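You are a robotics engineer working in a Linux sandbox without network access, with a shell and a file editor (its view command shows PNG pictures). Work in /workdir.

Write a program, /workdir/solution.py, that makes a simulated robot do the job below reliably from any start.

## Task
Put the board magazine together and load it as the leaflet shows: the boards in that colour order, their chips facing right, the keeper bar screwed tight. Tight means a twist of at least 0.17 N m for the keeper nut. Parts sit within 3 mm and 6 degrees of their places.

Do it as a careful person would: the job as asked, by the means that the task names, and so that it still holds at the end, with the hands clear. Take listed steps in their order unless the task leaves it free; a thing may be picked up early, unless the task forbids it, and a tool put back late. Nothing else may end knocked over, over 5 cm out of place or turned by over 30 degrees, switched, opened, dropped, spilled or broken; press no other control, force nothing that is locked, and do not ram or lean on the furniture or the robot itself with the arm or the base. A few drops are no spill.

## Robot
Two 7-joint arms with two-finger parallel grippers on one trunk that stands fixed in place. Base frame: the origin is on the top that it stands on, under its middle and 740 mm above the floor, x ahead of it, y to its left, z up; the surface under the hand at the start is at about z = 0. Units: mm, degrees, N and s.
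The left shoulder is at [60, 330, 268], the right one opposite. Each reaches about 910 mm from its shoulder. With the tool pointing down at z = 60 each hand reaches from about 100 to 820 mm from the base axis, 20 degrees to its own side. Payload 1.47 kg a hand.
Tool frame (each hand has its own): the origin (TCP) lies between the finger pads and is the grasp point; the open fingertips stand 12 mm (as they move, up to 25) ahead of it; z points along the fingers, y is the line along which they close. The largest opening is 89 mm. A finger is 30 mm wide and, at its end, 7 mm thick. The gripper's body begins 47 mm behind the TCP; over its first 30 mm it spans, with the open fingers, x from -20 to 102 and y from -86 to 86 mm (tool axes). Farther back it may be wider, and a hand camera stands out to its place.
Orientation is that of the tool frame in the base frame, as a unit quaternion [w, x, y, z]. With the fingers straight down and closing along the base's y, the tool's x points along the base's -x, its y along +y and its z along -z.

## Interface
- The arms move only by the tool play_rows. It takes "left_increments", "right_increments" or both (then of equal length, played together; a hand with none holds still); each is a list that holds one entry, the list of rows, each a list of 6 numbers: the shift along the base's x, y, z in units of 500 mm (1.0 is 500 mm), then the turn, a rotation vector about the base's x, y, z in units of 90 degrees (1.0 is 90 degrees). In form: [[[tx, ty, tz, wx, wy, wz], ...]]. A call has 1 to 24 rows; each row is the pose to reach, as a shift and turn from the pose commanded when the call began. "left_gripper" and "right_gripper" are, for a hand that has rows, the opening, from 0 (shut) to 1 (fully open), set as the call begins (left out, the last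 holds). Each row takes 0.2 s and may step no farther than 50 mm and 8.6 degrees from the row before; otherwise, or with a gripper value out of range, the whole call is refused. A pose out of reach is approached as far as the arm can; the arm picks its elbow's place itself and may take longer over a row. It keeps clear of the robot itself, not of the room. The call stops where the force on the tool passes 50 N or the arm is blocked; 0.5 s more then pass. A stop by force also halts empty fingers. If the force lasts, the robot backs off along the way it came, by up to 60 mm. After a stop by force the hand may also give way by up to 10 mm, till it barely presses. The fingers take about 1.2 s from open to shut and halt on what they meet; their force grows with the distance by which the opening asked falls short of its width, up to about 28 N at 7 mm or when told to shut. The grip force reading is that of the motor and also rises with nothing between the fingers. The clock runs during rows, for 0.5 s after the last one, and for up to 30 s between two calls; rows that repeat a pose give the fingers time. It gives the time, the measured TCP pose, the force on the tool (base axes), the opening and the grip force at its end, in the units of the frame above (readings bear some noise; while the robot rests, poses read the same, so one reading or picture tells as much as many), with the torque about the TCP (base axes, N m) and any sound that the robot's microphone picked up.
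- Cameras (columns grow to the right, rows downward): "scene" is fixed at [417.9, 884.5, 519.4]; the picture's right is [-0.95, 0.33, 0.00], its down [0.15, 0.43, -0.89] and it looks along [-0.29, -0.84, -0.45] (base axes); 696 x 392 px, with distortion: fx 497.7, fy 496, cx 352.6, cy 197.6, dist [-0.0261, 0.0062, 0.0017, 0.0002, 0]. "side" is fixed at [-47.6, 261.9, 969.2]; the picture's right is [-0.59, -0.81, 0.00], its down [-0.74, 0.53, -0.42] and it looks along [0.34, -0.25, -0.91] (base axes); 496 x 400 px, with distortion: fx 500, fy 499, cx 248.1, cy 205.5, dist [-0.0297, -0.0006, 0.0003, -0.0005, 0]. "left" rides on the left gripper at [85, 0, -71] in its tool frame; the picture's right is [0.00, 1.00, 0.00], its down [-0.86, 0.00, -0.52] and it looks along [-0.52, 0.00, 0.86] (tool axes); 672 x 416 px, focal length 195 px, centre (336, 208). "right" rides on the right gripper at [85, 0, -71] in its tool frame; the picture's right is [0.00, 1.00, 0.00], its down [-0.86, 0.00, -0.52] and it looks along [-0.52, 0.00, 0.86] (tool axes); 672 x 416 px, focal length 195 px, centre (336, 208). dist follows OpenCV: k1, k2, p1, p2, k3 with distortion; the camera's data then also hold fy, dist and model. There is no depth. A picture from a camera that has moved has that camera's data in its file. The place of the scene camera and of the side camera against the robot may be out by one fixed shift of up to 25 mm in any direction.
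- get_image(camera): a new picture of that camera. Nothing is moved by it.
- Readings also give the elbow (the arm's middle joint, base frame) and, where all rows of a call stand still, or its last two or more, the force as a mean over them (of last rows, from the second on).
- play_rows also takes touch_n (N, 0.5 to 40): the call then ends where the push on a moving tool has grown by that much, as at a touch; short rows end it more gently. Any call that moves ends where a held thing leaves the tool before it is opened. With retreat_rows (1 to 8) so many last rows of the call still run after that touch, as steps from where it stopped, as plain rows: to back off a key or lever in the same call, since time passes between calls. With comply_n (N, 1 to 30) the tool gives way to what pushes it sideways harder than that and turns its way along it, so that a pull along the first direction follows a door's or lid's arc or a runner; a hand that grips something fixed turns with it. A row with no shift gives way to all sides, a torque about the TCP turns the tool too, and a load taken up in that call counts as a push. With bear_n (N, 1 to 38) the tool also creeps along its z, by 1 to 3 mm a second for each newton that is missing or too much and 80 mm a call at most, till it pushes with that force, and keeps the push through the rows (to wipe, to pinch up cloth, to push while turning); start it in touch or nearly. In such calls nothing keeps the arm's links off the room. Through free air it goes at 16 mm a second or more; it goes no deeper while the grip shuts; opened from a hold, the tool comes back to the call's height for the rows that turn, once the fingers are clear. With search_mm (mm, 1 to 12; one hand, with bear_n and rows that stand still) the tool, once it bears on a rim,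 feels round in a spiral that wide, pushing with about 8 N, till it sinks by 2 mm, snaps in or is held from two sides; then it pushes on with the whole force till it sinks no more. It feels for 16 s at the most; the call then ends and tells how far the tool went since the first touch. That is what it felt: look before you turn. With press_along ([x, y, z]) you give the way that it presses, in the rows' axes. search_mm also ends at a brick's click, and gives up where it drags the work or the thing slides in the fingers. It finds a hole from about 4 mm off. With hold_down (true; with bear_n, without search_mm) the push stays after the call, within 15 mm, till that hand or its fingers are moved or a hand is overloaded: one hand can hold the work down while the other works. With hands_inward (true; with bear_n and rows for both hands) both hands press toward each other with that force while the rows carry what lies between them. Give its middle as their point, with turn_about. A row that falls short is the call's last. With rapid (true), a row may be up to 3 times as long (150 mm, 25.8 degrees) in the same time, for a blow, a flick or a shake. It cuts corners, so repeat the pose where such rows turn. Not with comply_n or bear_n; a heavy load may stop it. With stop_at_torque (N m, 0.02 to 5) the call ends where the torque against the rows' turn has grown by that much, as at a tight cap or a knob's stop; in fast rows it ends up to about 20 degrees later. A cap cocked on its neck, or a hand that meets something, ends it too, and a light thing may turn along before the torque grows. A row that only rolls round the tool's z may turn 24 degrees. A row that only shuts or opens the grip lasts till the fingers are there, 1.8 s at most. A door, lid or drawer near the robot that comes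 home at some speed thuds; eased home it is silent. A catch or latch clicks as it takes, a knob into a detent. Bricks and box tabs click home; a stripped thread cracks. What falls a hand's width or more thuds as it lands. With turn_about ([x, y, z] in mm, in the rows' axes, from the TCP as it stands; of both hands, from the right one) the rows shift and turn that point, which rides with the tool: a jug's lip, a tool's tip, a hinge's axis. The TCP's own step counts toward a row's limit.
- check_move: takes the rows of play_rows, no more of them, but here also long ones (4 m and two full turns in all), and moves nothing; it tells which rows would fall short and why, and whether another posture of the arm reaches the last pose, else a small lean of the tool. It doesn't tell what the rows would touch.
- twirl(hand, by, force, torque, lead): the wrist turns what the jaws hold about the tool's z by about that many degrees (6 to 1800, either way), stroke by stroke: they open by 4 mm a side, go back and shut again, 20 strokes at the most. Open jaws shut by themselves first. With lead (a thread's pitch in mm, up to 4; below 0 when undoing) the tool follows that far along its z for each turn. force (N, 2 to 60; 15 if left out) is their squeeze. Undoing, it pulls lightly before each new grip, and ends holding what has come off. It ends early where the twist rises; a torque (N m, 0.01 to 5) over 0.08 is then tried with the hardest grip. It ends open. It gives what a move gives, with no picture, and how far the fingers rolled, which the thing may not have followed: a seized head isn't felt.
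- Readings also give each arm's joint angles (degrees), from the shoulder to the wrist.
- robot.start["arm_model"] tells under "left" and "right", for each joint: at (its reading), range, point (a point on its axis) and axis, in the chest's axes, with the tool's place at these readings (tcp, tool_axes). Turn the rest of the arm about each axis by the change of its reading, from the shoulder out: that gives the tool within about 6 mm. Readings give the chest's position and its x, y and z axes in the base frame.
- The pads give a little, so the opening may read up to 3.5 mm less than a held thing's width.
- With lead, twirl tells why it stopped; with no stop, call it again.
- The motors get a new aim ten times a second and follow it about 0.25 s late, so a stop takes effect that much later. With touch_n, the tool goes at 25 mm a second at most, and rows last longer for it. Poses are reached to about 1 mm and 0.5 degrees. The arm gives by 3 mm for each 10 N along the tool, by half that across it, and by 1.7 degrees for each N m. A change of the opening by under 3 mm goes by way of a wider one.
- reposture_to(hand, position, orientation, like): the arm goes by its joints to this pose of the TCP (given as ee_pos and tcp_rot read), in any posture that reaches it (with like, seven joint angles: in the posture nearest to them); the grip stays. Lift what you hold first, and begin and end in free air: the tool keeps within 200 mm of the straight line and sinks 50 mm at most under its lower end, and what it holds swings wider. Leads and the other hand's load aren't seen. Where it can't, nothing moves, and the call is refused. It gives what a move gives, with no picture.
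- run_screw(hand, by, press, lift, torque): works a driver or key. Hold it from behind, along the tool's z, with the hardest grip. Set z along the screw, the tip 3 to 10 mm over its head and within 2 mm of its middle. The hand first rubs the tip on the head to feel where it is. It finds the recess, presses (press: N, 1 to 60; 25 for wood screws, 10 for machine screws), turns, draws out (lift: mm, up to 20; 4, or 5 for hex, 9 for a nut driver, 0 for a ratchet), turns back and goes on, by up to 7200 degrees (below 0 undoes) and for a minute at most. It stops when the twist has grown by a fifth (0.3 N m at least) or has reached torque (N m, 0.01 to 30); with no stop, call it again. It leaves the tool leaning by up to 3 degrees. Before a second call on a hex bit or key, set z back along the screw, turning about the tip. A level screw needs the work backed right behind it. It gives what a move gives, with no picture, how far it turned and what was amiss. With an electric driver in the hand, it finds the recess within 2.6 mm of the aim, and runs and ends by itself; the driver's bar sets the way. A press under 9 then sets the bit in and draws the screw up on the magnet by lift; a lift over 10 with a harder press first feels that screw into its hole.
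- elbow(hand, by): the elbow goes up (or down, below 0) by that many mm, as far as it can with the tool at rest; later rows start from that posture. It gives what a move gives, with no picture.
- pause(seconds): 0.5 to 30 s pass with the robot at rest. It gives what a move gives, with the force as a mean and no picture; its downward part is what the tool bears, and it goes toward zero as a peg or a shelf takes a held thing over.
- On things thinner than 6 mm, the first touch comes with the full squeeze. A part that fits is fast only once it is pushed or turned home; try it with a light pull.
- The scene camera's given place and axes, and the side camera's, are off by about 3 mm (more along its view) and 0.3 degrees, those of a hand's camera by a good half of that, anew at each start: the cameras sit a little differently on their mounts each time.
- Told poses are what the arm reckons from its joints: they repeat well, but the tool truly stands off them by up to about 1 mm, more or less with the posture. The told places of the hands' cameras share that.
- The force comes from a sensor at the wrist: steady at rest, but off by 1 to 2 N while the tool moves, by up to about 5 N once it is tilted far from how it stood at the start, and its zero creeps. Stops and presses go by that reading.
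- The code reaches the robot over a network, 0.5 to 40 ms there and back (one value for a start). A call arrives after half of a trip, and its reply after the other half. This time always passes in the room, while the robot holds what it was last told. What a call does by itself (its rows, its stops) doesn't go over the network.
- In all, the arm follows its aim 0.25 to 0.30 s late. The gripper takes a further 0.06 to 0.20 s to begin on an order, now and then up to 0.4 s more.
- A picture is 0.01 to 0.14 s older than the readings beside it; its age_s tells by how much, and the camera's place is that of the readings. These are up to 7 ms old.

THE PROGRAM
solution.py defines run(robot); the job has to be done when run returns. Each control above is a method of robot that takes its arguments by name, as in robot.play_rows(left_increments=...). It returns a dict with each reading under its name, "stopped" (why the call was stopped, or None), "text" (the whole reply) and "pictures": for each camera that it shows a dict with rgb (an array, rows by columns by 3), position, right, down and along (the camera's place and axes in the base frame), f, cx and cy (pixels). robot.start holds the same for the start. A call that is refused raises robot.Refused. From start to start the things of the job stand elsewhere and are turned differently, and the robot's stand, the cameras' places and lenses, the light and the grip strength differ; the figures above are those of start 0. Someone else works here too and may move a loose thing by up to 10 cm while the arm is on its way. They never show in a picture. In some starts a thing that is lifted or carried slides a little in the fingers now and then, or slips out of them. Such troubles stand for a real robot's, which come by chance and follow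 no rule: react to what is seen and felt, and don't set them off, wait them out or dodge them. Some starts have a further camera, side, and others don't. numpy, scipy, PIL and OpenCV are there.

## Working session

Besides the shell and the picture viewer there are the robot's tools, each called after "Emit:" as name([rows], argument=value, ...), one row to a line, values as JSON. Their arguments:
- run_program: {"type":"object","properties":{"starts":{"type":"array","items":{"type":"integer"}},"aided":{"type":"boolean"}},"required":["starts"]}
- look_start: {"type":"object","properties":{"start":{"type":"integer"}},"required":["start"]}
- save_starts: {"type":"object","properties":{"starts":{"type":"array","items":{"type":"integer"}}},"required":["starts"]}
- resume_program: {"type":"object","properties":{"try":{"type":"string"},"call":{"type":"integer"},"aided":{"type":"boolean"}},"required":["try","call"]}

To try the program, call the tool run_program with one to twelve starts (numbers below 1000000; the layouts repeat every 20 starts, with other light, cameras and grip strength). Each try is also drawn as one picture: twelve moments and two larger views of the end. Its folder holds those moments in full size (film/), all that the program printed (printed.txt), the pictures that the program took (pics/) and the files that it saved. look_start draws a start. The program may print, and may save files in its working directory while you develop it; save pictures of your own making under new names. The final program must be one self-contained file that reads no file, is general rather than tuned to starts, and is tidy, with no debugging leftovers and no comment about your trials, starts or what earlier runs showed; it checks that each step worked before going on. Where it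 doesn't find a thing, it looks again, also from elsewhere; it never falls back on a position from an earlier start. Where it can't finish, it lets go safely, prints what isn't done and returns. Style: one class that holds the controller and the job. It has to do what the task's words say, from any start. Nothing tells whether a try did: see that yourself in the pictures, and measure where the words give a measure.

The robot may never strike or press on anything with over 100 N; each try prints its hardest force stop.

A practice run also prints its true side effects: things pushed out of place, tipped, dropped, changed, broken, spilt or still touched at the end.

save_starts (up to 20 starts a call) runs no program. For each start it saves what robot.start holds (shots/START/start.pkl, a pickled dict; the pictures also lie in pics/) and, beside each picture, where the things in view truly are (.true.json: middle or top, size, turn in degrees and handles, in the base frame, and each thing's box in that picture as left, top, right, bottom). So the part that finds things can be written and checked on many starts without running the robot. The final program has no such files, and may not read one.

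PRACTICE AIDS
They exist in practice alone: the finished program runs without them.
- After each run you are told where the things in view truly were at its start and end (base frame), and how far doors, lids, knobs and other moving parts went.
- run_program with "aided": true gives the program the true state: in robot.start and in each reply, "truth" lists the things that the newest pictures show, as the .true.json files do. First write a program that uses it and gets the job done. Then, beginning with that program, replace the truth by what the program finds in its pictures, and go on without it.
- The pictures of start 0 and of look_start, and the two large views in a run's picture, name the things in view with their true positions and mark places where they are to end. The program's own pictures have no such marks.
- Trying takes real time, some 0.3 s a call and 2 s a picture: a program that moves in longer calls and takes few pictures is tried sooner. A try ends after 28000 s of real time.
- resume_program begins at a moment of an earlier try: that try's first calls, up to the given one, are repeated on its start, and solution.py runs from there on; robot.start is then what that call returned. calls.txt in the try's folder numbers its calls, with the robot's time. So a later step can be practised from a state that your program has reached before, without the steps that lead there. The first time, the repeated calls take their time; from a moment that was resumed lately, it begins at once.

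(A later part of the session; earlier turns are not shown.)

```bash
cd /workdir && cat src/c_vision.py
```

```text
# ---------------------------------------------------------------- pictures

def tint(rgb):
    """Lightness and two colour ratios, as logarithms: shade and colour cast drop out of their differences."""
    red, green, blue = np.moveaxis(np.asarray(rgb, np.float32) + 12, -1, 0)
    return np.stack([0.35 * np.log(red + green + blue), np.log(red / green), np.log((red + green) / (2 * blue))], -1)


TINT = {paint: tint(rgb) for paint, rgb in PAINT.items()}


def make_view(picture):
    """A hand camera's picture, balanced on the white of the gripper at its lower edge."""
    rgb = picture['rgb'].astype(np.float32)
    white = np.median(rgb[-45:-5, rgb.shape[1] // 2 - 100:rgb.shape[1] // 2 + 100].reshape(-1, 3), 0) + 1
    rgb *= np.clip(white.mean() / white, 0.8, 1.25)
    told = squared(frame(*(picture[key] for key in ('position', 'right', 'down', 'along'))))
    return SimpleNamespace(rgb=rgb, tint=tint(rgb), focal=picture['f'], told=told,
                           centre=np.array([picture['cx'], picture['cy']]) - 0.5)


def project(view, points):
    """The pixels of points, and their depths."""
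    local = (points - view.pose[:3, 3]) @ view.pose[:3, :3]
    return view.centre + view.focal * local[..., :2] / np.maximum(local[..., 2:], 1), local[..., 2]


def rays_through(view, pixels):
    """The rays through pixels, each one unit deep."""
    return np.column_stack([(pixels - view.centre) / view.focal, np.ones(len(pixels))]) @ view.pose[:3, :3].T


def in_picture(view, pixels, margin=4):
    return ((pixels > margin) & (pixels < np.array(view.rgb.shape[1::-1]) - 1 - margin)).all(-1)


def sample(image, pixels):
    grid = pixels.reshape(len(pixels), -1, 2).astype(np.float32)
    values = cv2.remap(image, grid, None, cv2.INTER_LINEAR, borderMode=cv2.BORDER_REPLICATE)
    return values.reshape(pixels.shape[:-1] + image.shape[2:])


def silhouette(eye, piece, spacing):
    """Points on the outline of one solid, with the outline's direction there."""
    edges = EDGES[bool(piece['round'])]
    facing = edges[:, 2:] @ moved(inverse(piece['box']), eye) > 1
    ends = moved(piece['box'], edges[facing[:, 0] != facing[:, 1], :2])
    span = ends[:, 1] - ends[:, 0]
    counts = np.maximum(np.round(length(span, axis=1) / spacing).astype(int), int(piece['round']))
    share = np.concatenate([[]] + [(np.arange(n) + 0.5) / max(n, 1) for n in counts])
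    edge = np.repeat(np.arange(len(ends)), counts)
    return ends[edge, 0] + share[:, None] * span[edge], unit(span)[edge]


def outline(view, solids, others, spacing):
    """The points of the solids' outlines that are in sight: for each its place, its pixel, the outward direction
    there and the change of tint that is expected across it, which is zero where a paint meets its like."""
    eye, scene = view.pose[:3, 3], joined(solids, others, view.robot)
    found = [silhouette(eye, piece, spacing) for piece in solids]
    points, along = (np.vstack(column) for column in zip(*found))
    owner = np.repeat(np.arange(len(solids)), [len(f[0]) for f in found])
    pixels, depth = project(view, points)
    keep = (depth > 20) & in_picture(view, pixels) & (solids['paint'][owner] != 'steel')
    points, along, owner, pixels, depth = (a[keep] for a in (points, along, owner, pixels, depth))
    normal = unit(project(view, points + along)[0] - pixels)[:, ::-1] * (1, -1)
    inward = project(view, 0.98 * points + 0.02 * solids['box'][owner, :3, 3])[0] - pixels
    normal *= -np.sign((inward * normal).sum(1, keepdims=True))
    probes = np.vstack([pixels - 1.2 * normal, pixels + 1.5 * normal, pixels])
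    reach, hit = (a.reshape(3, -1) for a in cast(eye, rays_through(view, probes), scene))
    paints = np.append(scene['paint'], 'room')
    tints = np.array([TINT.get(paint, TINT['room']) for paint in paints])
    contrast = tints[owner] - tints[hit[1]]
    contrast[(np.abs(contrast[:, 0]) < 0.11) | (hit[1] < 0) | (paints[hit[1]] == 'robot'), 0] = 0
    distinct = length(contrast, axis=1) > np.where(paints[hit[1]] == 'robot', 0.3, 0.08)
    crease = (hit[1] >= 0) & (hit[1] < len(solids)) & (paints[hit[1]] == paints[owner])
    keep = ((paints[hit[0]] == paints[owner]) & (hit[0] >= 0) & (hit[0] < len(solids)) & (reach[2] > depth - 1.5)
            & (distinct | crease))
    return points[keep], pixels[keep], normal[keep], contrast[keep]


def profiles(image, pixels, normal, offsets):
    """The image along short lines across an outline: at the offsets, and at two more half pixels on either side."""
    wider = np.r_[offsets[0] - (1, 0.5), offsets, offsets[-1] + (0.5, 1)]
    line = pixels[:, None] + wider[:, None] * normal[:, None]
    sideways = (normal[:, ::-1] * (1, -1))[:, None]
    return sum(sample(image, line + k * sideways) for k in (-1.2, 0, 1.2)) / 3


def edge_profiles(view, pose, solids, others, offsets, spacing):
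    """Across each outline point: how well the picture shows the expected edge at each offset (pixels), how
    sharply it changes there, and how far the point moves across for each part of a small twist of the pose."""
    found = outline(view, placed(pose, solids), others, spacing)
    points, pixels, normal, contrast = (column[found[3].any(1)] for column in found)
    if not len(points):
        return np.zeros((0, len(offsets))), np.zeros((0, len(offsets))), np.zeros((0, 6))
    tints, rgb = (profiles(image, pixels, normal, offsets) for image in (view.tint, view.rgb))
    match = np.einsum('nsc,nc->ns', tints[:, :-4] - tints[:, 4:], contrast / (contrast ** 2).sum(1, keepdims=True))
    sharpness = length(rgb[:, 1:-3] - rgb[:, 3:-1], axis=2)
    depth = project(view, points)[1][:, None]
    across = np.column_stack([normal * view.focal, -((pixels - view.centre) * normal).sum(1)]) / depth
    across = across @ view.pose[:3, :3].T @ pose[:3, :3]
    return match, sharpness, np.hstack([across, np.radians(np.cross(moved(inverse(pose), points), across))])


def best_twist(match, slopes, offsets, spread):
    """Searches the twists within about twice the spread for the one that lays most points on edges."""
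    random = np.random.default_rng(0)
    some = random.permutation(len(match))[:350]
    match, slopes = np.clip(match[some] / 0.5, 0, 1).astype(np.float32), slopes[some]
    best = np.zeros((1, 6))
    for scale, blur in ((1.0, 3.0), (0.45, 2.0), (0.2, 1.2), (0.08, 0.6)):
        soft = cv2.GaussianBlur(match, (25, 1), blur)
        tried = np.vstack([best, best[random.integers(len(best), size=1200)]
                           + random.normal(size=(1200, 6)) * spread * scale])
        index = np.clip(np.round((tried @ slopes.T - offsets[0]) * 2).astype(int), 0, len(offsets) - 1)
        score = soft[np.arange(len(soft)), index].mean(1) - 0.002 * ((tried / spread) ** 2).sum(1)
        best = tried[np.argsort(-score)[:12]]
    return best[0]


def fit_pose(views, solids, others, guess, spread, pivot=None, spacing=2.0):
    """Moves solids from a guessed pose till their outline lies on the edges in the views. The spread tells how far
    the guess may be out (mm and degrees), in its own frame or the pivot's. Also gives the share of the outline seen."""
    pose = pivot = guess if pivot is None else pivot
    solids, spread = placed(inverse(pivot) @ guess, solids), np.array(spread, float)
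    for reach, window in ((30, None), (6, 2.5), (4, 1.5)):
        offsets = np.arange(-reach, reach + 0.1, 0.5)
        match, sharpness, slopes = (np.vstack(column) for column in zip(
            *(edge_profiles(view, pose, solids, others, offsets, spacing) for view in views)))
        if len(match) < 12:
            return guess, 0.0
        if window is None:
            pose = pose @ twist(best_twist(match, slopes, offsets, spread))
            continue
        rows, change, so_far = np.arange(len(match)), np.zeros(6), untwist(inverse(pivot) @ pose)
        for _ in range(4):
            peak = np.where(np.abs(offsets - (slopes @ change)[:, None]) <= window, match, -9).argmax(1)
            seen = match[rows, peak] > 0.15
            close = np.abs(offsets - offsets[peak, None]) <= 1
            peak = np.clip(np.where(close, sharpness, -1).argmax(1), 1, len(offsets) - 2)
            before, top, after = (sharpness[rows, peak + k] for k in (-1, 0, 1))
            bend = np.minimum(before - 2 * top + after, -1e-6)
            found = offsets[peak] + np.clip(0.25 * (before - after) / bend, -0.25, 0.25)
            for _ in range(3):
                weight = seen / (1 + ((found - slopes @ change) / (0.3 * window)) ** 2) / 0.8 ** 2
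                change = np.linalg.solve((slopes.T * weight) @ slopes + np.diag(spread ** -2),
                                         slopes.T @ (weight * found) - so_far / spread ** 2)
        pose = pose @ twist(change)
    return pose @ inverse(pivot) @ guess, float(np.mean(seen & (np.abs(found - slopes @ change) < 1.0)))


def misfit(tints, expected):
    """From 0 to 1: how unlike the expected tint these are, with allowance for light and shade. Glare makes
    a dark paint much lighter and a strong one paler; bright steel may mirror something dark."""
    darkness, hue = np.maximum(2 - expected[..., 0], 0), expected[..., 1:]
    strength = length(hue, axis=-1)
    share = np.clip((tints[..., 1:] * hue).sum(-1) / np.maximum(strength, 0.01) ** 2, np.where(strength > 0.5, 0.5, 1), 1)
    lighter = tints[..., 0] - expected[..., 0]
    shade = np.where(expected[..., 0] < TINT['bright'][0], 0.27, 0.47)
    light = np.maximum(np.maximum(lighter - 0.17 - 0.6 * darkness, -lighter - shade), 0) / 0.1
    colour = length(tints[..., 1:] - share[..., None] * hue, axis=-1) / (0.09 + 0.5 * share * strength + 0.33 * darkness)
    return np.minimum(light ** 2 + colour ** 2, 1)


def find_kit(view):
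    """The kit's rough place in the frame of the view's pose, by sliding its colours over the table."""
    cell, reach = 5, 400
    x, y = np.mgrid[-350:950:cell, -900:900:cell]
    pixels, depth = project(view, np.stack([x, y, np.full_like(x, 15)], -1))
    tints, seen = sample(view.tint, pixels), in_picture(view, pixels) & (depth > 20)
    gain = {paint: ((misfit(tints, TINT['table']) - misfit(tints, TINT[paint]) - 0.4) * seen).astype(np.float32)
            for paint in ('beige', 'grey', 'foam')}
    across = np.mgrid[-reach:reach:cell, -reach:reach:cell]
    rays = np.column_stack([*across.reshape(2, -1), np.full(across[0].size, -1e5)])
    found = []
    for yaw in range(-40, 41, 2):
        hit = cast((0, 0, 1e5), rays, placed(turn(z=yaw), KIT))[1].reshape(across[0].shape)
        paints = np.append(KIT['paint'], 'table')[hit]
        score = sum(cv2.matchTemplate(gain[paint], np.float32(paints == paint), cv2.TM_CCORR) for paint in gain)
        best = np.unravel_index(score.argmax(), score.shape)
        found.append((score[best], x[best] + reach, y[best] + reach, yaw))
    return shift(*max(found)[1:3]) @ turn(z=max(found)[3])


def calibrate(views):
    """How the camera truly sits on its mount: the correction with which the kit stands still in all views."""
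    def errors(unknown):
        mount, kit = twist(unknown[:6]), shift(*unknown[6:8]) @ turn(z=unknown[8])
        return np.concatenate([unknown[:6] / (2, 2, 3, 0.25, 0.25, 0.25)] + [
            untwist(inverse(view.told @ mount) @ kit @ view.pose) / (0.8, 0.8, 0.8, 0.12, 0.12, 0.12) for view in views])

    kit = views[0].told @ inverse(views[0].pose)
    return twist(least_squares(errors, np.r_[np.zeros(6), kit[:2, 3], heading(kit)], loss='soft_l1').x[:6])


def blobs(mask, least):
    """The middles of the patches of a mask, the largest first."""
    _, _, stats, middles = cv2.connectedComponentsWithStats(mask.astype(np.uint8))
    order = 1 + np.argsort(-stats[1:, cv2.CC_STAT_AREA])
    return middles[order[stats[order, cv2.CC_STAT_AREA] >= least]]


def colour_at(view, points):
    """The paint of a board or a plate that shows at these points, or None."""
    pixels, depth = project(view, points)
    if not (in_picture(view, pixels) & (depth > 20)).all():
        return None
    hue = np.median(sample(view.tint, pixels), 0)[1:]
    paint = max((*COLOURS, 'yellow'), key=lambda paint: unit(TINT[paint][1:]) @ hue)
    return paint if unit(TINT[paint][1:]) @ hue > max(0.25, 0.85 * length(hue)) else None


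def read_leaflet(view):
    """Finds the leaflet's plan of the magazine by its two red nuts. Gives the leaflet's pose and the boards'
    colours from left to right, or None."""
    sheet = shift(z=4) @ turn(y=-LEAFLET_LEAN)
    plan = shift(PLAN_HEIGHT, PLAN_Y) @ np.diag([PLAN_SCALE, PLAN_SCALE, 1, 1])
    middle, eye = (sheet @ plan)[:3, 3], view.pose[:3, 3]
    rays = rays_through(view, blobs(view.tint[..., 1] > 0.5, 20))
    spots = [eye + ray * (middle[2] - eye[2]) / ray[2] for ray in rays if ray[2] < -0.1]
    for left, right in ((a, b) for a in spots for b in spots if a[1] - b[1] > 90):
        scale = length(left - right) / (2 * STUD_Y * PLAN_SCALE)
        if abs(scale - 1) > 0.08:
            continue
        left, right = (eye + (spot - eye) / scale for spot in (left, right))
        along = unit(left - right)
        leaflet = frame((left + right) / 2, np.cross(along, (0, 0, 1)), along, (0, 0, 1)) @ shift(*-middle)
        colours = [colour_at(view, moved(leaflet @ sheet @ plan, [(s * x, y, 0) for s in SIDES for x in range(15, 27)]))
                   for y in GROOVES]
        if all(colour in COLOURS for colour in colours):
            return leaflet @ shift(z=4 - leaflet[2, 3]), colours
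    return None


def compare(view, known, sought):
    """Notes in the view how far away the known things are at each pixel, and how unlike them the pixel looks.
    On wide level faces smaller changes tell, and a pixel that looks like the rest of its face counts below zero.
    The leaflet is left out where its drawings could pass for the kind of part that is sought."""
    stride, scene, (height, width) = 4, joined(known, view.robot), view.rgb.shape[:2]
    rows, columns = np.mgrid[stride / 2:height:stride, stride / 2:width:stride] - 0.5
    rays = rays_through(view, np.column_stack([columns.ravel(), rows.ravel()]))
    reach, hit = (np.concatenate(column).reshape(rows.shape) for column in zip(
        *(cast(view.pose[:3, 3], some, scene) for some in np.array_split(rays, 8))))
    paints, reach = np.append(scene['paint'], 'robot')[hit], np.minimum(reach, 2000)
    paints[(reach > 900) | (paints == 'steel') | (paints == 'paper') & (sought not in (BOARD, PLATE))] = 'robot'
    level = view.pose[2, 3] + reach * rays[:, 2].reshape(rows.shape) > scene['box'][hit, 2, 2:].sum(-1) - 0.1

    def enlarged(coarse):
        return cv2.resize(coarse.astype(np.float32), (width, height), interpolation=cv2.INTER_NEAREST)

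    view.depth, view.odd = enlarged(reach), np.ones((height, width), np.float32)
    for paint in np.unique(paints):
        near = cv2.dilate(enlarged(paints == paint), np.ones((7, 7))) > 0
        view.odd[near] = np.minimum(view.odd[near], misfit(view.tint[near], TINT[paint]) if paint in TINT else 0)
    smooth = cv2.blur(view.tint, (3, 3))
    for paint in ('table', 'beige', 'grey', 'foam'):
        face = cv2.erode(enlarged((paints == paint) & level), np.ones((7, 7))) > 0
        bare = smooth[face & (view.odd < 0.7)]
        if len(bare) > 300:
            change = smooth[face] - np.median(bare[bare[:, 0] >= np.percentile(bare[:, 0], 65)], 0)
            darker = np.minimum(-change[:, 0] / 0.07, 1.7) * (paint == 'grey' and sought is WALL)
            unlike = np.maximum(length(change[:, 1:], axis=1) / 0.07, darker)
            view.odd[face] = np.clip(1.4 * np.maximum(unlike, 1 + view.odd[face] ** 2) - 1.8, -0.4, 1)


def evidence(views, solids):
    """In pixels: how much better the solids explain what the compared views show than the known things do."""
    total, tints = 0.0, np.array([TINT[paint] for paint in solids['paint']])
    for view in views:
        corners, depth = project(view, moved(solids['box'], EDGES[False][:, 0]).reshape(-1, 3))
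        low, high = np.clip([corners.min(0), corners.max(0) + 1], 0, view.rgb.shape[1::-1]).astype(int)
        rows, columns = np.mgrid[low[1]:high[1], low[0]:high[0]].reshape(2, -1)
        if len(rows) and depth.min() > 5:
            reach, hit = cast(view.pose[:3, 3], rays_through(view, np.column_stack([columns, rows])), solids)
            gain = view.odd[rows, columns] - misfit(view.tint[rows, columns], tints[hit])
            total += gain[reach < view.depth[rows, columns] + 5].sum()
    return total


def surface(piece, random, count=90):
    """Points spread over a solid's surface, with outward normals as long as the area that each stands for."""
    half = length(piece['box'][:3, :3], axis=0)
    areas = 8 * half.prod() / half
    axis = random.choice(3, count, p=areas / areas.sum())
    points = random.uniform(-1, 1, (count, 3))
    normals = np.eye(3)[axis] * np.sign(points)
    points = np.where(normals, normals, points)
    if piece['round']:
        points[:, :2] = unit(points[:, :2]) * np.abs(points[:, :2]).max(1, keepdims=True)
        normals[axis < 2] = points[axis < 2] * (1, 1, 0)
    return moved(piece['box'], points), normals * areas.sum() / count


def search_poses(views, bulk):
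    """Rough poses for one solid anywhere in the compared views: a swarm of poses closes in on the
    unexplained pixels of its colour. Gives the best few that differ."""
    random = np.random.default_rng(0)
    points, normals = surface(bulk, random)
    gains = [view.odd - misfit(view.tint, TINT[bulk['paint']]) for view in views]
    seeds = []
    for view, gain in zip(views, gains):
        rows, columns = np.nonzero(cv2.erode(gain, np.ones((3, 3))) > 0.4)
        rays = rays_through(view, np.column_stack([columns, rows]))
        seeds.append(view.pose[:3, 3] + rays * view.depth[rows, columns, None]
                     - rays / np.maximum(-rays[:, 2:], 0.3) * random.exponential(20, (len(rays), 1)))
    seeds = np.vstack(seeds)
    if len(seeds) < 8:
        return []

    def scores(poses):
        at, outward = moved(poses, points), normals @ poses[:, :3, :3].swapaxes(1, 2)
        total = -20.0 * np.maximum(-at[..., 2].min(1), 0) - 2.0 * poses[:, 2, 3]
        for view, gain in zip(views, gains):
            pixels, depth = project(view, at)
            area = np.maximum((outward * (view.pose[:3, 3] - at)).sum(2), 0) * view.focal ** 2 / np.maximum(depth, 60) ** 3
            shown = in_picture(view, pixels) & (depth > 20) & (depth < sample(view.depth, pixels) + 5)
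            total += (sample(gain, pixels) * area * shown).sum(1)
        return total

    def random_poses(turns, places):
        poses = np.tile(np.eye(4), (len(places), 1, 1))
        poses[:, :3, :3], poses[:, :3, 3] = turns.as_matrix(), places
        return poses

    angles = random.uniform(0, 360, (3000, 3))
    angles[:2000, 1] = 90 * random.integers(2, size=2000)
    angles[:1500, 2] = 0
    swarm = random_poses(Rotation.from_euler('ZXY', angles, degrees=True), seeds[random.integers(len(seeds), size=3000)])
    swarm = swarm[np.argsort(-scores(swarm))[:150]]
    for scale in np.geomspace(1, 0.06, 18):
        steps = random.normal(size=(len(swarm) * 12, 6)) * scale * (12, 12, 12, 20, 20, 20)
        steps[::12] = 0
        tried = np.repeat(swarm, 12, 0) @ random_poses(Rotation.from_rotvec(steps[:, 3:], degrees=True), steps[:, :3])
        score = scores(tried).reshape(-1, 12)
        best = (12 * np.arange(len(swarm)) + score.argmax(1))[np.argsort(-score.max(1))]
        swarm = tried[best[:max(30, int(0.85 * len(best)))]]
    different = []
    for pose in swarm:
        if all(length((pose - other)[:3, 3]) > 12 or np.abs(np.diag(pose[:3, :3].T @ other[:3, :3])).max() < 0.96
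               for other in different):
            different.append(pose)
    return different[:5]


def ranked_fits(views, solids, known, guesses, spread, pivot=None):
    """Fits the solids from each guessed pose. For each it gives the pose, the share of its outline that is seen
    and its evidence; first for the one that explains the compared views best."""
    fits = [fit_pose(views, solids, known, guess, spread, pivot) for guess in guesses]
    return sorted(((pose, seen, evidence(views, placed(pose, solids))) for pose, seen in fits),
                  key=lambda fit: -fit[2] * (1 + fit[1]))


def edge_score(views, solids, known):
    """How well the details of the solids show: an outline point counts for them where the picture changes as
    expected and against them where it does not; a crease within one paint counts where it shows."""
    total = 0.0
    for view in views:
        _, pixels, normal, contrast = outline(view, solids, known, 2.0)
        if len(pixels):
            tints = profiles(view.tint, pixels, normal, np.arange(-1, 1.1, 0.5))
            change, size = tints[:, :-4] - tints[:, 4:], length(contrast, axis=1)
            along = np.einsum('nsc,nc->ns', change, unit(contrast))
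            match = (along - 0.8 * length(change - along[..., None] * unit(contrast)[:, None], axis=2)).max(1)
            total += np.clip(match[size > 0] / size[size > 0] / 0.1 - 1, -1, 1).sum()
            total += np.clip(np.abs(change[size == 0, :, 0]).max(1) / 0.02 - 1, 0, 1).sum()
    return total


def best_by_edges(views, solids, known, guesses, spread, pivot):
    """Fits the solids from guesses that fill much the same space. Gives the pose whose details show best,
    and the share of its outline that is seen."""
    fits = [fit_pose(views, solids, known, guess, spread, pivot) for guess in guesses]
    return max(fits, key=lambda fit: edge_score(views, placed(fit[0], solids), known))
```

```bash
cd /workdir && sed -n 1,450p src/d_job.py
```

```text
# ---------------------------------------------------------------- the controller and the job

class MagazineBuilder:
    """An InterruptedError means that a step went amiss and is to be tried afresh; a RuntimeError ends the job."""

    def __init__(self, robot):
        self.robot, self.reading = robot, robot.start
        self.arms = {hand: arm_model(robot.start, hand) for hand in HANDS}
        self.aim = {hand: self.told(hand) for hand in HANDS}
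        self.kit = {hand: np.eye(4) for hand in HANDS}
        self.mount = {hand: np.eye(4) for hand in HANDS}
        self.leaflet = joined()
        self.parts, self.order = [], []
        self.setbacks, self.caution, self.random = 0, 0.0, np.random.default_rng(0)

    # ------------------------------------------------------------ readings and plain moves

    def told(self, hand):
        """The tool's pose in the base frame."""
        w, x, y, z = self.reading[hand + '_tcp_rot']
        return frame(self.reading[hand + '_ee_pos'], *Rotation.from_quat([x, y, z, w]).as_matrix().T)

    def tool(self, hand):
        """The tool's pose in the kit's frame."""
        return inverse(self.kit[hand]) @ self.told(hand)

    def joints(self, hand):
        return np.array(self.reading[hand + '_joint angles'], float)

    def opening(self, hand):
        return min(max(self.reading[hand + '_opening'], 0), FULL_OPENING)

    def load(self, hand):
        """The part that the hand holds, or None."""
        return next((item for item in self.parts if item.hand == hand), None)

    def setback(self, what):
        """The error for a plan that did not work. After each one, plans are chosen with more variety."""
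        self.setbacks += 1
        return InterruptedError(what)

    def variety(self):
        """A cost that is added by chance, so that a plan that failed is not simply repeated."""
        return self.random.uniform(0, 3 * self.setbacks)

    def call(self, control, **arguments):
        """Runs a control and takes in its readings. Gives why it stopped, if it did."""
        try:
            self.reading = getattr(self.robot, control)(**arguments)
        except self.robot.Refused as refusal:
            self.aim = {hand: self.told(hand) for hand in HANDS}
            raise self.setback(f'a move was refused: {refusal}') from refusal
        stop = self.reading['stopped'] or ''
        for hand in HANDS:
            lag = step_between(self.aim[hand], self.told(hand))
            self.aim[hand] = stepped(self.aim[hand], lag * (1 if stop or length(lag) > 1.5 else 0.3))
        for item in filter(None, map(self.load, HANDS)):
            item.pose = self.tool(item.hand) @ item.hold
            if self.opening(item.hand) < 0.4 * item.grasp.width:
                hand, item.hand, item.sure = item.hand, None, False
                self.grip(hand, 12)
                raise InterruptedError(f'the {item.kind.name} slipped out')
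        return stop

    def move(self, hand, *poses, opening=None, pace=45.0, **options):
        """Leads the tool straight through the poses, at most pace mm a row. Gives why it stopped, if it did."""
        path = path_through([self.aim[hand], *(self.kit[hand] @ pose for pose in poses)], pace)
        path = path[1:] + path[-1:]
        if opening is not None:
            options[hand + '_gripper'] = min(opening / FULL_OPENING, 1.0)
        for first in range(0, len(path), 22):
            some = path[first:first + 22]
            rows = [(step_between(self.aim[hand], pose) / (500, 500, 500, 90, 90, 90)).tolist() for pose in some]
            options[hand + '_increments'], self.aim[hand] = [rows], some[-1]
            stop = self.call('play_rows', **options)
            if stop and 'touch_n' in options:
                return stop
            if length(step_between(some[-1], self.told(hand))) > 5:
                self.caution += 4
                raise self.setback(f'the {hand} arm did not get there: {stop or "it fell short"}')
        return ''

    def grip(self, hand, opening):
        self.call('play_rows', **{hand + '_increments': [[[0.0] * 6]],
                                  hand + '_gripper': min(opening / FULL_OPENING, 1.0)})

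    def bear(self, hand, force, rows, way=np.zeros(3), **options):
        """Presses straight down with a steady force for some rows, after going the given way in long ones."""
        count = int(length(way) / 42) + 1
        shifts = [self.kit[hand][:3, :3] @ way * min(k / count, 1) / 500 for k in range(1, count + rows)]
        self.call('play_rows', **{hand + '_increments': [[[*step, 0.0, 0.0, 0.0] for step in np.array(shifts).tolist()]]},
                  bear_n=force, press_along=[0, 0, -1], **options)
        self.aim[hand] = shift(z=-0.3 * max(self.reading[hand + '_contact_force'][2], 0)) @ self.told(hand)

    # ------------------------------------------------------------ what is in the way

    def things(self, *without):
        """All that is known to stand on the table."""
        items = [item for item in self.parts if item.pose is not None and not any(item is other for other in without)]
        return joined(KIT, KIT_FITTINGS, self.leaflet, *(placed(item.pose, item.solids) for item in items))

    def body(self, hand, joints=None):
        """One arm from its foot to the fingers, as it stands now or at some joint angles."""
        arm = self.arms[hand]
        tool = self.told(hand) if joints is None else forward(arm, joints)[0]
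        links = arm_solids(arm, self.joints(hand) if joints is None else joints)
        return placed(inverse(self.kit[hand]), joined(links, placed(tool, hand_solids(self.opening(hand)))))

    def surroundings(self, hand, *without, other=None):
        """What a hand has to keep off: the things, and the rest of the robot, with the other arm as it stands now
        or at some joint angles."""
        return SimpleNamespace(things=self.things(self.load(hand), *without),
                               robot=joined(placed(inverse(self.kit[hand]), STAND), self.body(OTHER[hand], other)))

    def room(self, hand, joints, around, most, opening=None):
        """The gap that the arm keeps at some joint angles, up to the most that matters. The gap of what it carries
        counts by half; that to the robot threefold, as the robot keeps clear of itself anyway."""
        arm, item, kit = self.arms[hand], self.load(hand), inverse(self.kit[hand])
        links, tool = placed(kit, arm_solids(arm, joints)), kit @ forward(arm, joints)[0]
        gripper = placed(tool, hand_solids(opening or self.opening(hand)))
        moving, far = joined(links[2:], gripper), most / 3 + self.caution
        own = min(clearance(moving, around.robot, far), clearance(gripper, links[:3], far))
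        gap = min(clearance(moving, around.things, most), 3 * (own - self.caution))
        if item:
            others = joined(around.things, around.robot, links[:3])
            gap = min(gap, clearance(placed(tool @ item.hold, item.solids), others, 2 * most) / 2)
        return gap

    def reach(self, hand, *poses):
        """The joint angles at the last of the poses, if the arm can go through them with its elbow up."""
        arm = self.arms[hand]
        joints = posture(arm, self.kit[hand] @ poses[0])
        if joints is None or abs(joints[6]) > 163:
            return None
        for pose in poses[1:]:
            joints = None if joints is None else follow(arm, self.kit[hand] @ pose, joints, 12)
        return joints

    def free_at(self, hand, pose, around, margin):
        joints = self.reach(hand, pose)
        return joints is not None and self.room(hand, joints, around, margin + 1) >= margin

    # ------------------------------------------------------------ longer ways

    def route(self, hand, goal, opening):
        """The poses of a way to the goal: up, across with evenly turning joints, and down, as low as can be. Where
        no height will do, ways that first back off along the tool or bend are tried. None if there is no way."""
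        arm, kit, start, around = self.arms[hand], self.kit[hand], self.tool(hand), self.surroundings(hand)

        def passes(poses, joints, margin):
            """The joint angles at the end of the poses, if the arm keeps the margin all along."""
            for pose in poses if joints is not None else ():
                joints = follow(arm, kit @ pose, joints, 12)
                if joints is None or self.room(hand, joints, around, 13, opening) < margin:
                    return None
            return joints

        def leg(pose, back, height):
            corner = pose @ shift(z=-back)
            return [pose, corner, shift(z=max(height - corner[2, 3], 0)) @ corner]

        now, final = follow(arm, kit @ start, self.joints(hand), limit=0), self.reach(hand, goal)
        if now is None or final is None:
            return None
        leaving, random = min(1, self.room(hand, now, around, 4, opening) - 3), self.random
        for boldness, rise in product(range(10), range(0, 400, 25)):
            height, bow = min(start[2, 3], goal[2, 3]) + rise, random.normal(size=7) * 2.5 * boldness
            up, down = (leg(pose, random.choice((0, 60, 130)) if boldness else 0, height) for pose in (start, goal))
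            end = passes(down[-1:], final, 12)
            begin = None if end is None else passes(path_through(up, 20), now, leaving)
            if begin is None:
                continue
            turning, distance = np.abs(end - begin) + 3 * np.abs(bow), length((up[-1] - down[-1])[:3, 3])
            across = [inverse(kit) @ forward(arm, begin + share * (end - begin) + np.sin(np.pi * share) * bow)[0]
                      for share in np.linspace(0, 1, 2 * int(max(turning.max() / 6.5, distance / 36)) + 3)]
            if passes(path_through(down[::-1], 20), passes(across, begin, 12), 0) is not None:
                return [up[1], *across[::2], down[1]]
        return None

    def raise_elbow(self, hand, least=18):
        """Undoes the sideways drift that long ways give the elbow, if it is that large and there is room."""
        now, best = self.joints(hand), posture(self.arms[hand], self.told(hand))
        if best is None or not least < np.abs(best - now).max() < 120:
            return
        around = self.surroundings(hand)
        if all(self.room(hand, joints, around, 21) > 20 for joints in np.linspace(now, best, 7)):
            self.call('reposture_to', hand=hand, position=list(self.reading[hand + '_ee_pos']),
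                      orientation=list(self.reading[hand + '_tcp_rot']), like=best.tolist())

    def travel(self, hand, goal, opening=None, make_room=True):
        """Goes to a pose round all that is in the way. The other hand makes room if it is idle and
        stands in the way there or a little lower."""
        other, joints = OTHER[hand], self.reach(hand, goal)
        make_room = make_room and not self.load(other)
        if make_room and joints is not None and (
                self.caution or clearance(swept(self.body(hand, joints)[3:]), self.body(other), 15) < 15):
            self.park(other)
        self.raise_elbow(hand)
        way = self.route(hand, goal, max(opening or 0, self.opening(hand)))
        if way:
            self.move(hand, *way, goal, opening=opening)
            self.raise_elbow(hand)
        elif make_room:
            self.park(other)
            self.travel(hand, goal, opening, False)
        else:
            raise self.setback(f'the {hand} hand has no free way')

    def park(self, hand):
        """High up, where the other arm can pass below, and with the shoulder turned out of its way."""
        pose = inverse(self.kit[hand]) @ forward(self.arms[hand], PARKED)[0]
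        if length(step_between(self.tool(hand), pose)) > 10:
            self.travel(hand, pose, make_room=False)
        self.raise_elbow(hand, 3)

    # ------------------------------------------------------------ looking

    def register(self, hand, view, kit, spread, least=0.55):
        """Matches a picture to the kit, starting from a guess at the kit's place. Tells whether that worked."""
        def assume(pose):
            self.kit[hand], view.pose = pose, inverse(pose) @ view.told @ self.mount[hand]
            view.robot = joined(placed(inverse(pose), STAND), *map(self.body, HANDS))

        before = self.kit[hand]
        assume(shift(*kit[:2, 3]) @ turn(z=heading(kit)))
        correction, seen = fit_pose([view], KIT, self.things()[len(KIT):], np.eye(4), spread, spacing=4.0)
        assume(self.kit[hand] @ correction if seen > least else before)
        return seen > least

    def look(self, hand):
        """A picture from the hand's camera. It also tells that arm anew where the kit is."""
        view = make_view(self.robot.get_image(camera=hand)['pictures'][hand])
        view.matched = any(self.register(hand, view, self.kit[hand], spread) for spread in (
            (2, 2, 1.2, 0.15, 0.15, 0.3), (6, 6, 2, 0.25, 0.25, 1.2)))
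        if not view.matched and view.pose[2, 3] > 150:
            self.seek_kit(hand, view)
        for item in filter(None, map(self.load, HANDS)):
            item.pose = self.tool(item.hand) @ item.hold
        return view

    def seek_kit(self, hand, view):
        """Seeks the kit all over the picture. What does not stand on it stays where it is."""
        before = self.kit[hand]
        view.pose = view.told @ self.mount[hand]
        view.matched = self.register(hand, view, find_kit(view), (5, 5, 2, 0.25, 0.25, 1.2), 0.65)
        change = inverse(self.kit[hand]) @ before
        self.kit[OTHER[hand]] = self.kit[OTHER[hand]] @ inverse(change)
        self.leaflet = placed(change, self.leaflet)
        for item in self.parts:
            if item.pose is not None and item.pose[2, 3] < 14:
                item.pose = change @ item.pose

    def overview(self, hand):
        """Three pictures of the table from high up, with the camera turned a different way in each."""
        views, side = [], SIDE[hand]
        for x, y, yaw in ((300, 150, 0), (330, 330, -90), (300, 270, -180)):
            pose = shift(x, side * y, 390) @ turn(z=side * yaw) @ DOWN
            self.travel(hand, inverse(self.kit[hand]) @ pose, FULL_OPENING)
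            views.append(self.look(hand))
        self.park(hand)
        return [view for view in views if view.matched]

    def look_around(self, target, distance):
        """Up to three pictures of a spot with the TCP about that far off, and the camera on another side in each."""
        views, around = [], {hand: self.surroundings(hand, other=PARKED) for hand in HANDS}
        last = None
        for yaw in (180, 60, -60):
            choices = []
            for hand, (x, y), spin, back in product(
                    HANDS, ((0, 0), (25, 0), (-25, 0), (0, 25), (0, -25)), (0, 30), (0, 50, 110, 190)):
                pose = shift(*target) @ turn(x=x, y=y) @ turn(z=yaw + spin) @ DOWN @ shift(z=-distance - back)
                eye = (pose @ CAMERA)[:3, 3]
                hidden = (1 - cast(eye, (target - eye)[None], around[hand].things)[0][0]) * length(target - eye) > 35
                choices.append((abs(x + y) / 25 + back / 40 + 4 * hidden + (hand != last) + self.variety(), hand, pose))
            best = SimpleNamespace(cost=np.inf)
            for cost, hand, pose in sorted(choices, key=lambda choice: choice[0]):
                joints = self.reach(hand, pose) if cost < best.cost else None
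                if joints is not None and cost + 2 * strain(joints) < best.cost and self.room(
                        hand, joints, around[hand], 31, FULL_OPENING) > 30:
                    best = SimpleNamespace(cost=cost + 2 * strain(joints), hand=hand, pose=pose)
            if best.cost < np.inf:
                last = best.hand
                self.travel(last, best.pose, FULL_OPENING)
                views.append(self.look(last))
        return views

    def station(self, hand, target):
        """Puts the idle hand where its camera sees a pose from the side, as nearly face on as it can,
        with the hand clear above its own camera and out of the working hand's way."""
        around = self.surroundings(hand)
        working = self.body(OTHER[hand])[4:]
        backed_off = placed(shift(*-HOVER * self.tool(OTHER[hand])[:3, 2] - 30 * Z), working)
        around.robot = joined(around.robot, swept(working), backed_off)
        bearings = sorted((turn(z=SIDE[hand] * angle)[:3, 0] for angle in (80, 65, 50, 35, 100, 115, 130, 145)),
                          key=lambda bearing: -abs(bearing @ target[:3, 1]) - 0.3 * bearing[0])
        for bearing, distance, rise in product(bearings, (240, 290), (50, 100)):
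            eye = target[:3, 3] + distance * bearing
            eye[2] = max(eye[2], 125) + rise
            along = unit(target[:3, 3] - eye)
            right = unit(np.cross(Z, along))
            pose = frame(eye, right, np.cross(along, right), along) @ inverse(CAMERA)
            if self.free_at(hand, pose, around, 22):
                near = length(step_between(self.tool(hand), pose)) < 50
                if not near or self.room(hand, self.joints(hand), around, 16) < 15:
                    self.travel(hand, pose, 70, False)
                return
        self.park(hand)

    def look_with_both(self):
        return [self.look(hand) for hand in HANDS]

    def identify(self, item, views):
        """Seeks the part all over the pictures, and in its places; tells whether it was found."""
        known, kind = self.things(item), item.kind
        for view in views:
            compare(view, known, kind)
        bulk = solid(*kind.half, item.solids['paint'][0], kind is NUT)[0]
        guesses = [guess for pose in search_poses(views, bulk) for guess in flips_of(kind, pose)]
        places = [place for place in (item.store, item.goal) if place is not None]
        guesses += [shift(z=rise) @ place for place in places for rise in (0, 0.7 * kind.stroke)]
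        found = []
        for pose, seen, support in ranked_fits(views, item.solids, known, guesses, (2.5, 2.5, 2.5, 4, 4, 4)):
            solids, in_place = placed(pose, item.solids), any(is_near(pose, place) for place in places)
            rests = clearance(solids, known) < 5 and clearance(solids, GROUND) > -3
            if seen > 0.4 and support > 60 and (in_place or rests):
                pose = pose @ turn(x=180) if not kind.flips and pose[2, 2] < 0 else pose
                found.append((support * (1 + seen) * (1 + 0.3 * (in_place and kind.thin)), pose))
        if not found:
            return False
        score, pose = max(found, key=lambda fit: fit[0])
        pivot = shift(*pose[:3, 3])
        if item.store is not None and is_near(pose, item.store):
            pose = item.store
        elif kind is NUT:
            rest, seen, support = ranked_fits(views, item.solids, known, rests_of_nut(pose[:3, 3], known),
                                              (2, 2, 0.3, 0.5, 0.5, 15), pivot)[0]
            pose = rest if support * (1 + seen) > 0.9 * score else pose
        elif not any(is_near(pose, place) for place in places):
            pose = best_by_edges(views, item.solids, known, flips_of(kind, pose), (1.5, 1.5, 1.5, 2, 2, 2), pivot)[0]
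        item.pose = pose
        return True

    def locate(self, item):
        """Looks where the part was last seen, from afar if it was in the air then, and closely at what is found.
        Where it is not there, looks over the whole table."""
        wide_looks = 0
        for _ in range(8):
            if item.pose is None:
                wide_looks += 1
                if wide_looks > 2:
                    break
                self.identify(item, [view for hand in HANDS for view in self.overview(hand)])
                continue
            close, spot = clearance(placed(item.pose, item.solids), self.things(item)) < 5, item.pose[:3, 3]
            views = self.look_around(*(spot, 50 + 0.8 * item.kind.half[0]) if close else (spot * (1, 1, 0), 230))
            item.pose = None
            if self.identify(item, views) and (
                    item.pose is item.store or close and length(item.pose[:3, 3] - spot) < 50):
                item.sure, item.store = True, item.store if item.pose is item.store else None
                return
        raise RuntimeError(f'the {item.kind.name} is nowhere to be seen')

    # ------------------------------------------------------------ choosing a grasp

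    def tightness(self, hand, joints, around, opening):
        """A cost for a posture: how near the arm comes to the robot and, but for its fingers, to the things."""
        if joints is None:
            return np.inf
        body = self.body(hand, joints)
        robot = self.room(hand, joints, SimpleNamespace(things=joined(), robot=around.robot), 90, opening) / 3
        things = clearance(joined(body[3:6], body[-6:]), around.things, 30)
        return np.inf if robot < 4 or things < 1 else (30 - robot) ** 2 / 100 + (30 - things) ** 2 / 200

    def choose_seat(self, item, hand, grasp, hold, wrist, goals=None):
        """Which way round to put the part in, and how far above its seat the fingers must stop; or None."""
        around, gripper, seats = self.surroundings(hand, item, other=PARKED), hand_solids(grasp.width + 6), []
        kind = item.kind
        for goal in goals or [item.goal @ turn(z=yaw) for yaw in kind.turns]:
            tool = goal @ inverse(hold)
            if lean_of(tool @ DOWN) > 70:
                continue
            gaps = [clearance(placed(shift(z=z) @ tool, gripper), around.things, 2) for z in range(kind.drop + 25)]
            drop = max((z + 1 for z, gap in enumerate(gaps) if gap < 0.7), default=0)
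            joints = self.reach(hand, shift(z=kind.stroke + 25) @ tool, shift(z=drop) @ tool)
            tight = self.tightness(hand, joints, around, grasp.width + 6)
            if drop <= kind.drop and tight < np.inf:
                cost = drop / 6 + abs(joints[6] - wrist) / 150 + strain(joints) + tight + self.variety()
                seats.append(SimpleNamespace(goal=goal, drop=drop, cost=cost))
        return min(seats, key=lambda seat: seat.cost, default=None)

    def choose_opening(self, item, grasp, tool):
        """How wide the fingers should be on their way to a grasp, with a cost for how tight that is; or None."""
        obstacles, openings = self.things(item), []
        if clearance(placed(tool, hand_solids(grasp.width)), obstacles, 1) < -0.6:
            return None
        for slack in {min(slack, item.kind.slack) for slack in (18, 10, 4.5)}:
            opening = min(grasp.width + slack, FULL_OPENING)
            gap = min(clearance(placed(tool @ shift(z=-back), hand_solids(opening)), obstacles, 4)
                      for back in (2.5, 15, 35, 60))
            if gap > -1.5:
                openings.append((8 / slack + (4 - gap) ** 2 / 2.5, opening))
        return min(openings, default=None)

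    def choose_grasp(self, item, pose, hands, other=PARKED):
        """The best hand, grasp and opening for the part at a pose, or None. The other arm's joint angles are given.
        A grasp with which the part cannot be put in comes last, and never where the other hand holds the part."""
        around = {hand: self.surroundings(hand, item, other=other) for hand in hands}
        best, steepest = SimpleNamespace(cost=np.inf), 100 if item.hand else 70
        ways = [(grasp.cost + lean_of(pose @ grasp.pose @ DOWN) / 20 + 40 * (not grasp.placing) + self.variety(), grasp)
                for grasp in item.kind.grasps if lean_of(pose @ grasp.pose @ DOWN) < steepest]
        for cost, grasp in sorted(ways, key=lambda way: way[0]):
            tool = pose @ grasp.pose
            choice = self.choose_opening(item, grasp, tool) if cost < best.cost else None
            for hand in hands if choice and cost + choice[0] < best.cost else ():
                stops = [tool @ shift(z=-HOVER), tool] + [shift(z=50) @ tool] * (not item.hand)
                postures = [self.reach(hand, *stops[:count + 1]) for count in range(len(stops))]
                tight = max(self.tightness(hand, joints, around[hand], choice[1]) for joints in postures)
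                joints = postures[1]
                if tight == np.inf:
                    continue
                total = (cost + choice[0] + tight + strain(joints) + abs(joints[6] - self.joints(hand)[6]) / 400
                         + 2 * (SIDE[hand] * pose[1, 3] < -100))
                if total < best.cost and grasp.placing:
                    seat = self.choose_seat(item, hand, grasp, inverse(grasp.pose), joints[6])
                    total += seat.cost if seat else np.inf if item.hand else 40
                elif total < best.cost:
                    total += np.inf if item.hand else crowding(item.kind, grasp)
                if total < best.cost:
                    best = SimpleNamespace(cost=total, hand=hand, grasp=grasp, opening=choice[1])
        return best if best.cost < np.inf else None

    # ------------------------------------------------------------ picking up

    def confirm(self, item, view):
        """Refines the part's pose by a picture from just above it, and which way a board faces."""
        known, guesses, pivot = self.things(item), [item.pose], foot_of(item)
        if pivot is None:
            pivot, spread = shift(*item.pose[:3, 3]), (2, 2, 1.5 if item.hand else 0.2, 0.4, 0.4, 1.5)
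        else:
            spread = (1, 0.2, 0.3, 4, 0.3, 0.3)
            if item.kind is BOARD:
                guesses.append(item.pose @ turn(z=180))
        compare(view, known, item.kind)
        pose, seen, support = ranked_fits([view], item.solids, known, guesses, spread, pivot)[0]
        if seen < 0.35 or support <= 0 and not item.hand:
            item.sure = item.hand is not None
            raise InterruptedError(f'the {item.kind.name} is not where it was')
        turned = length(step_between(item.pose, pose)[3:]) > 90
```

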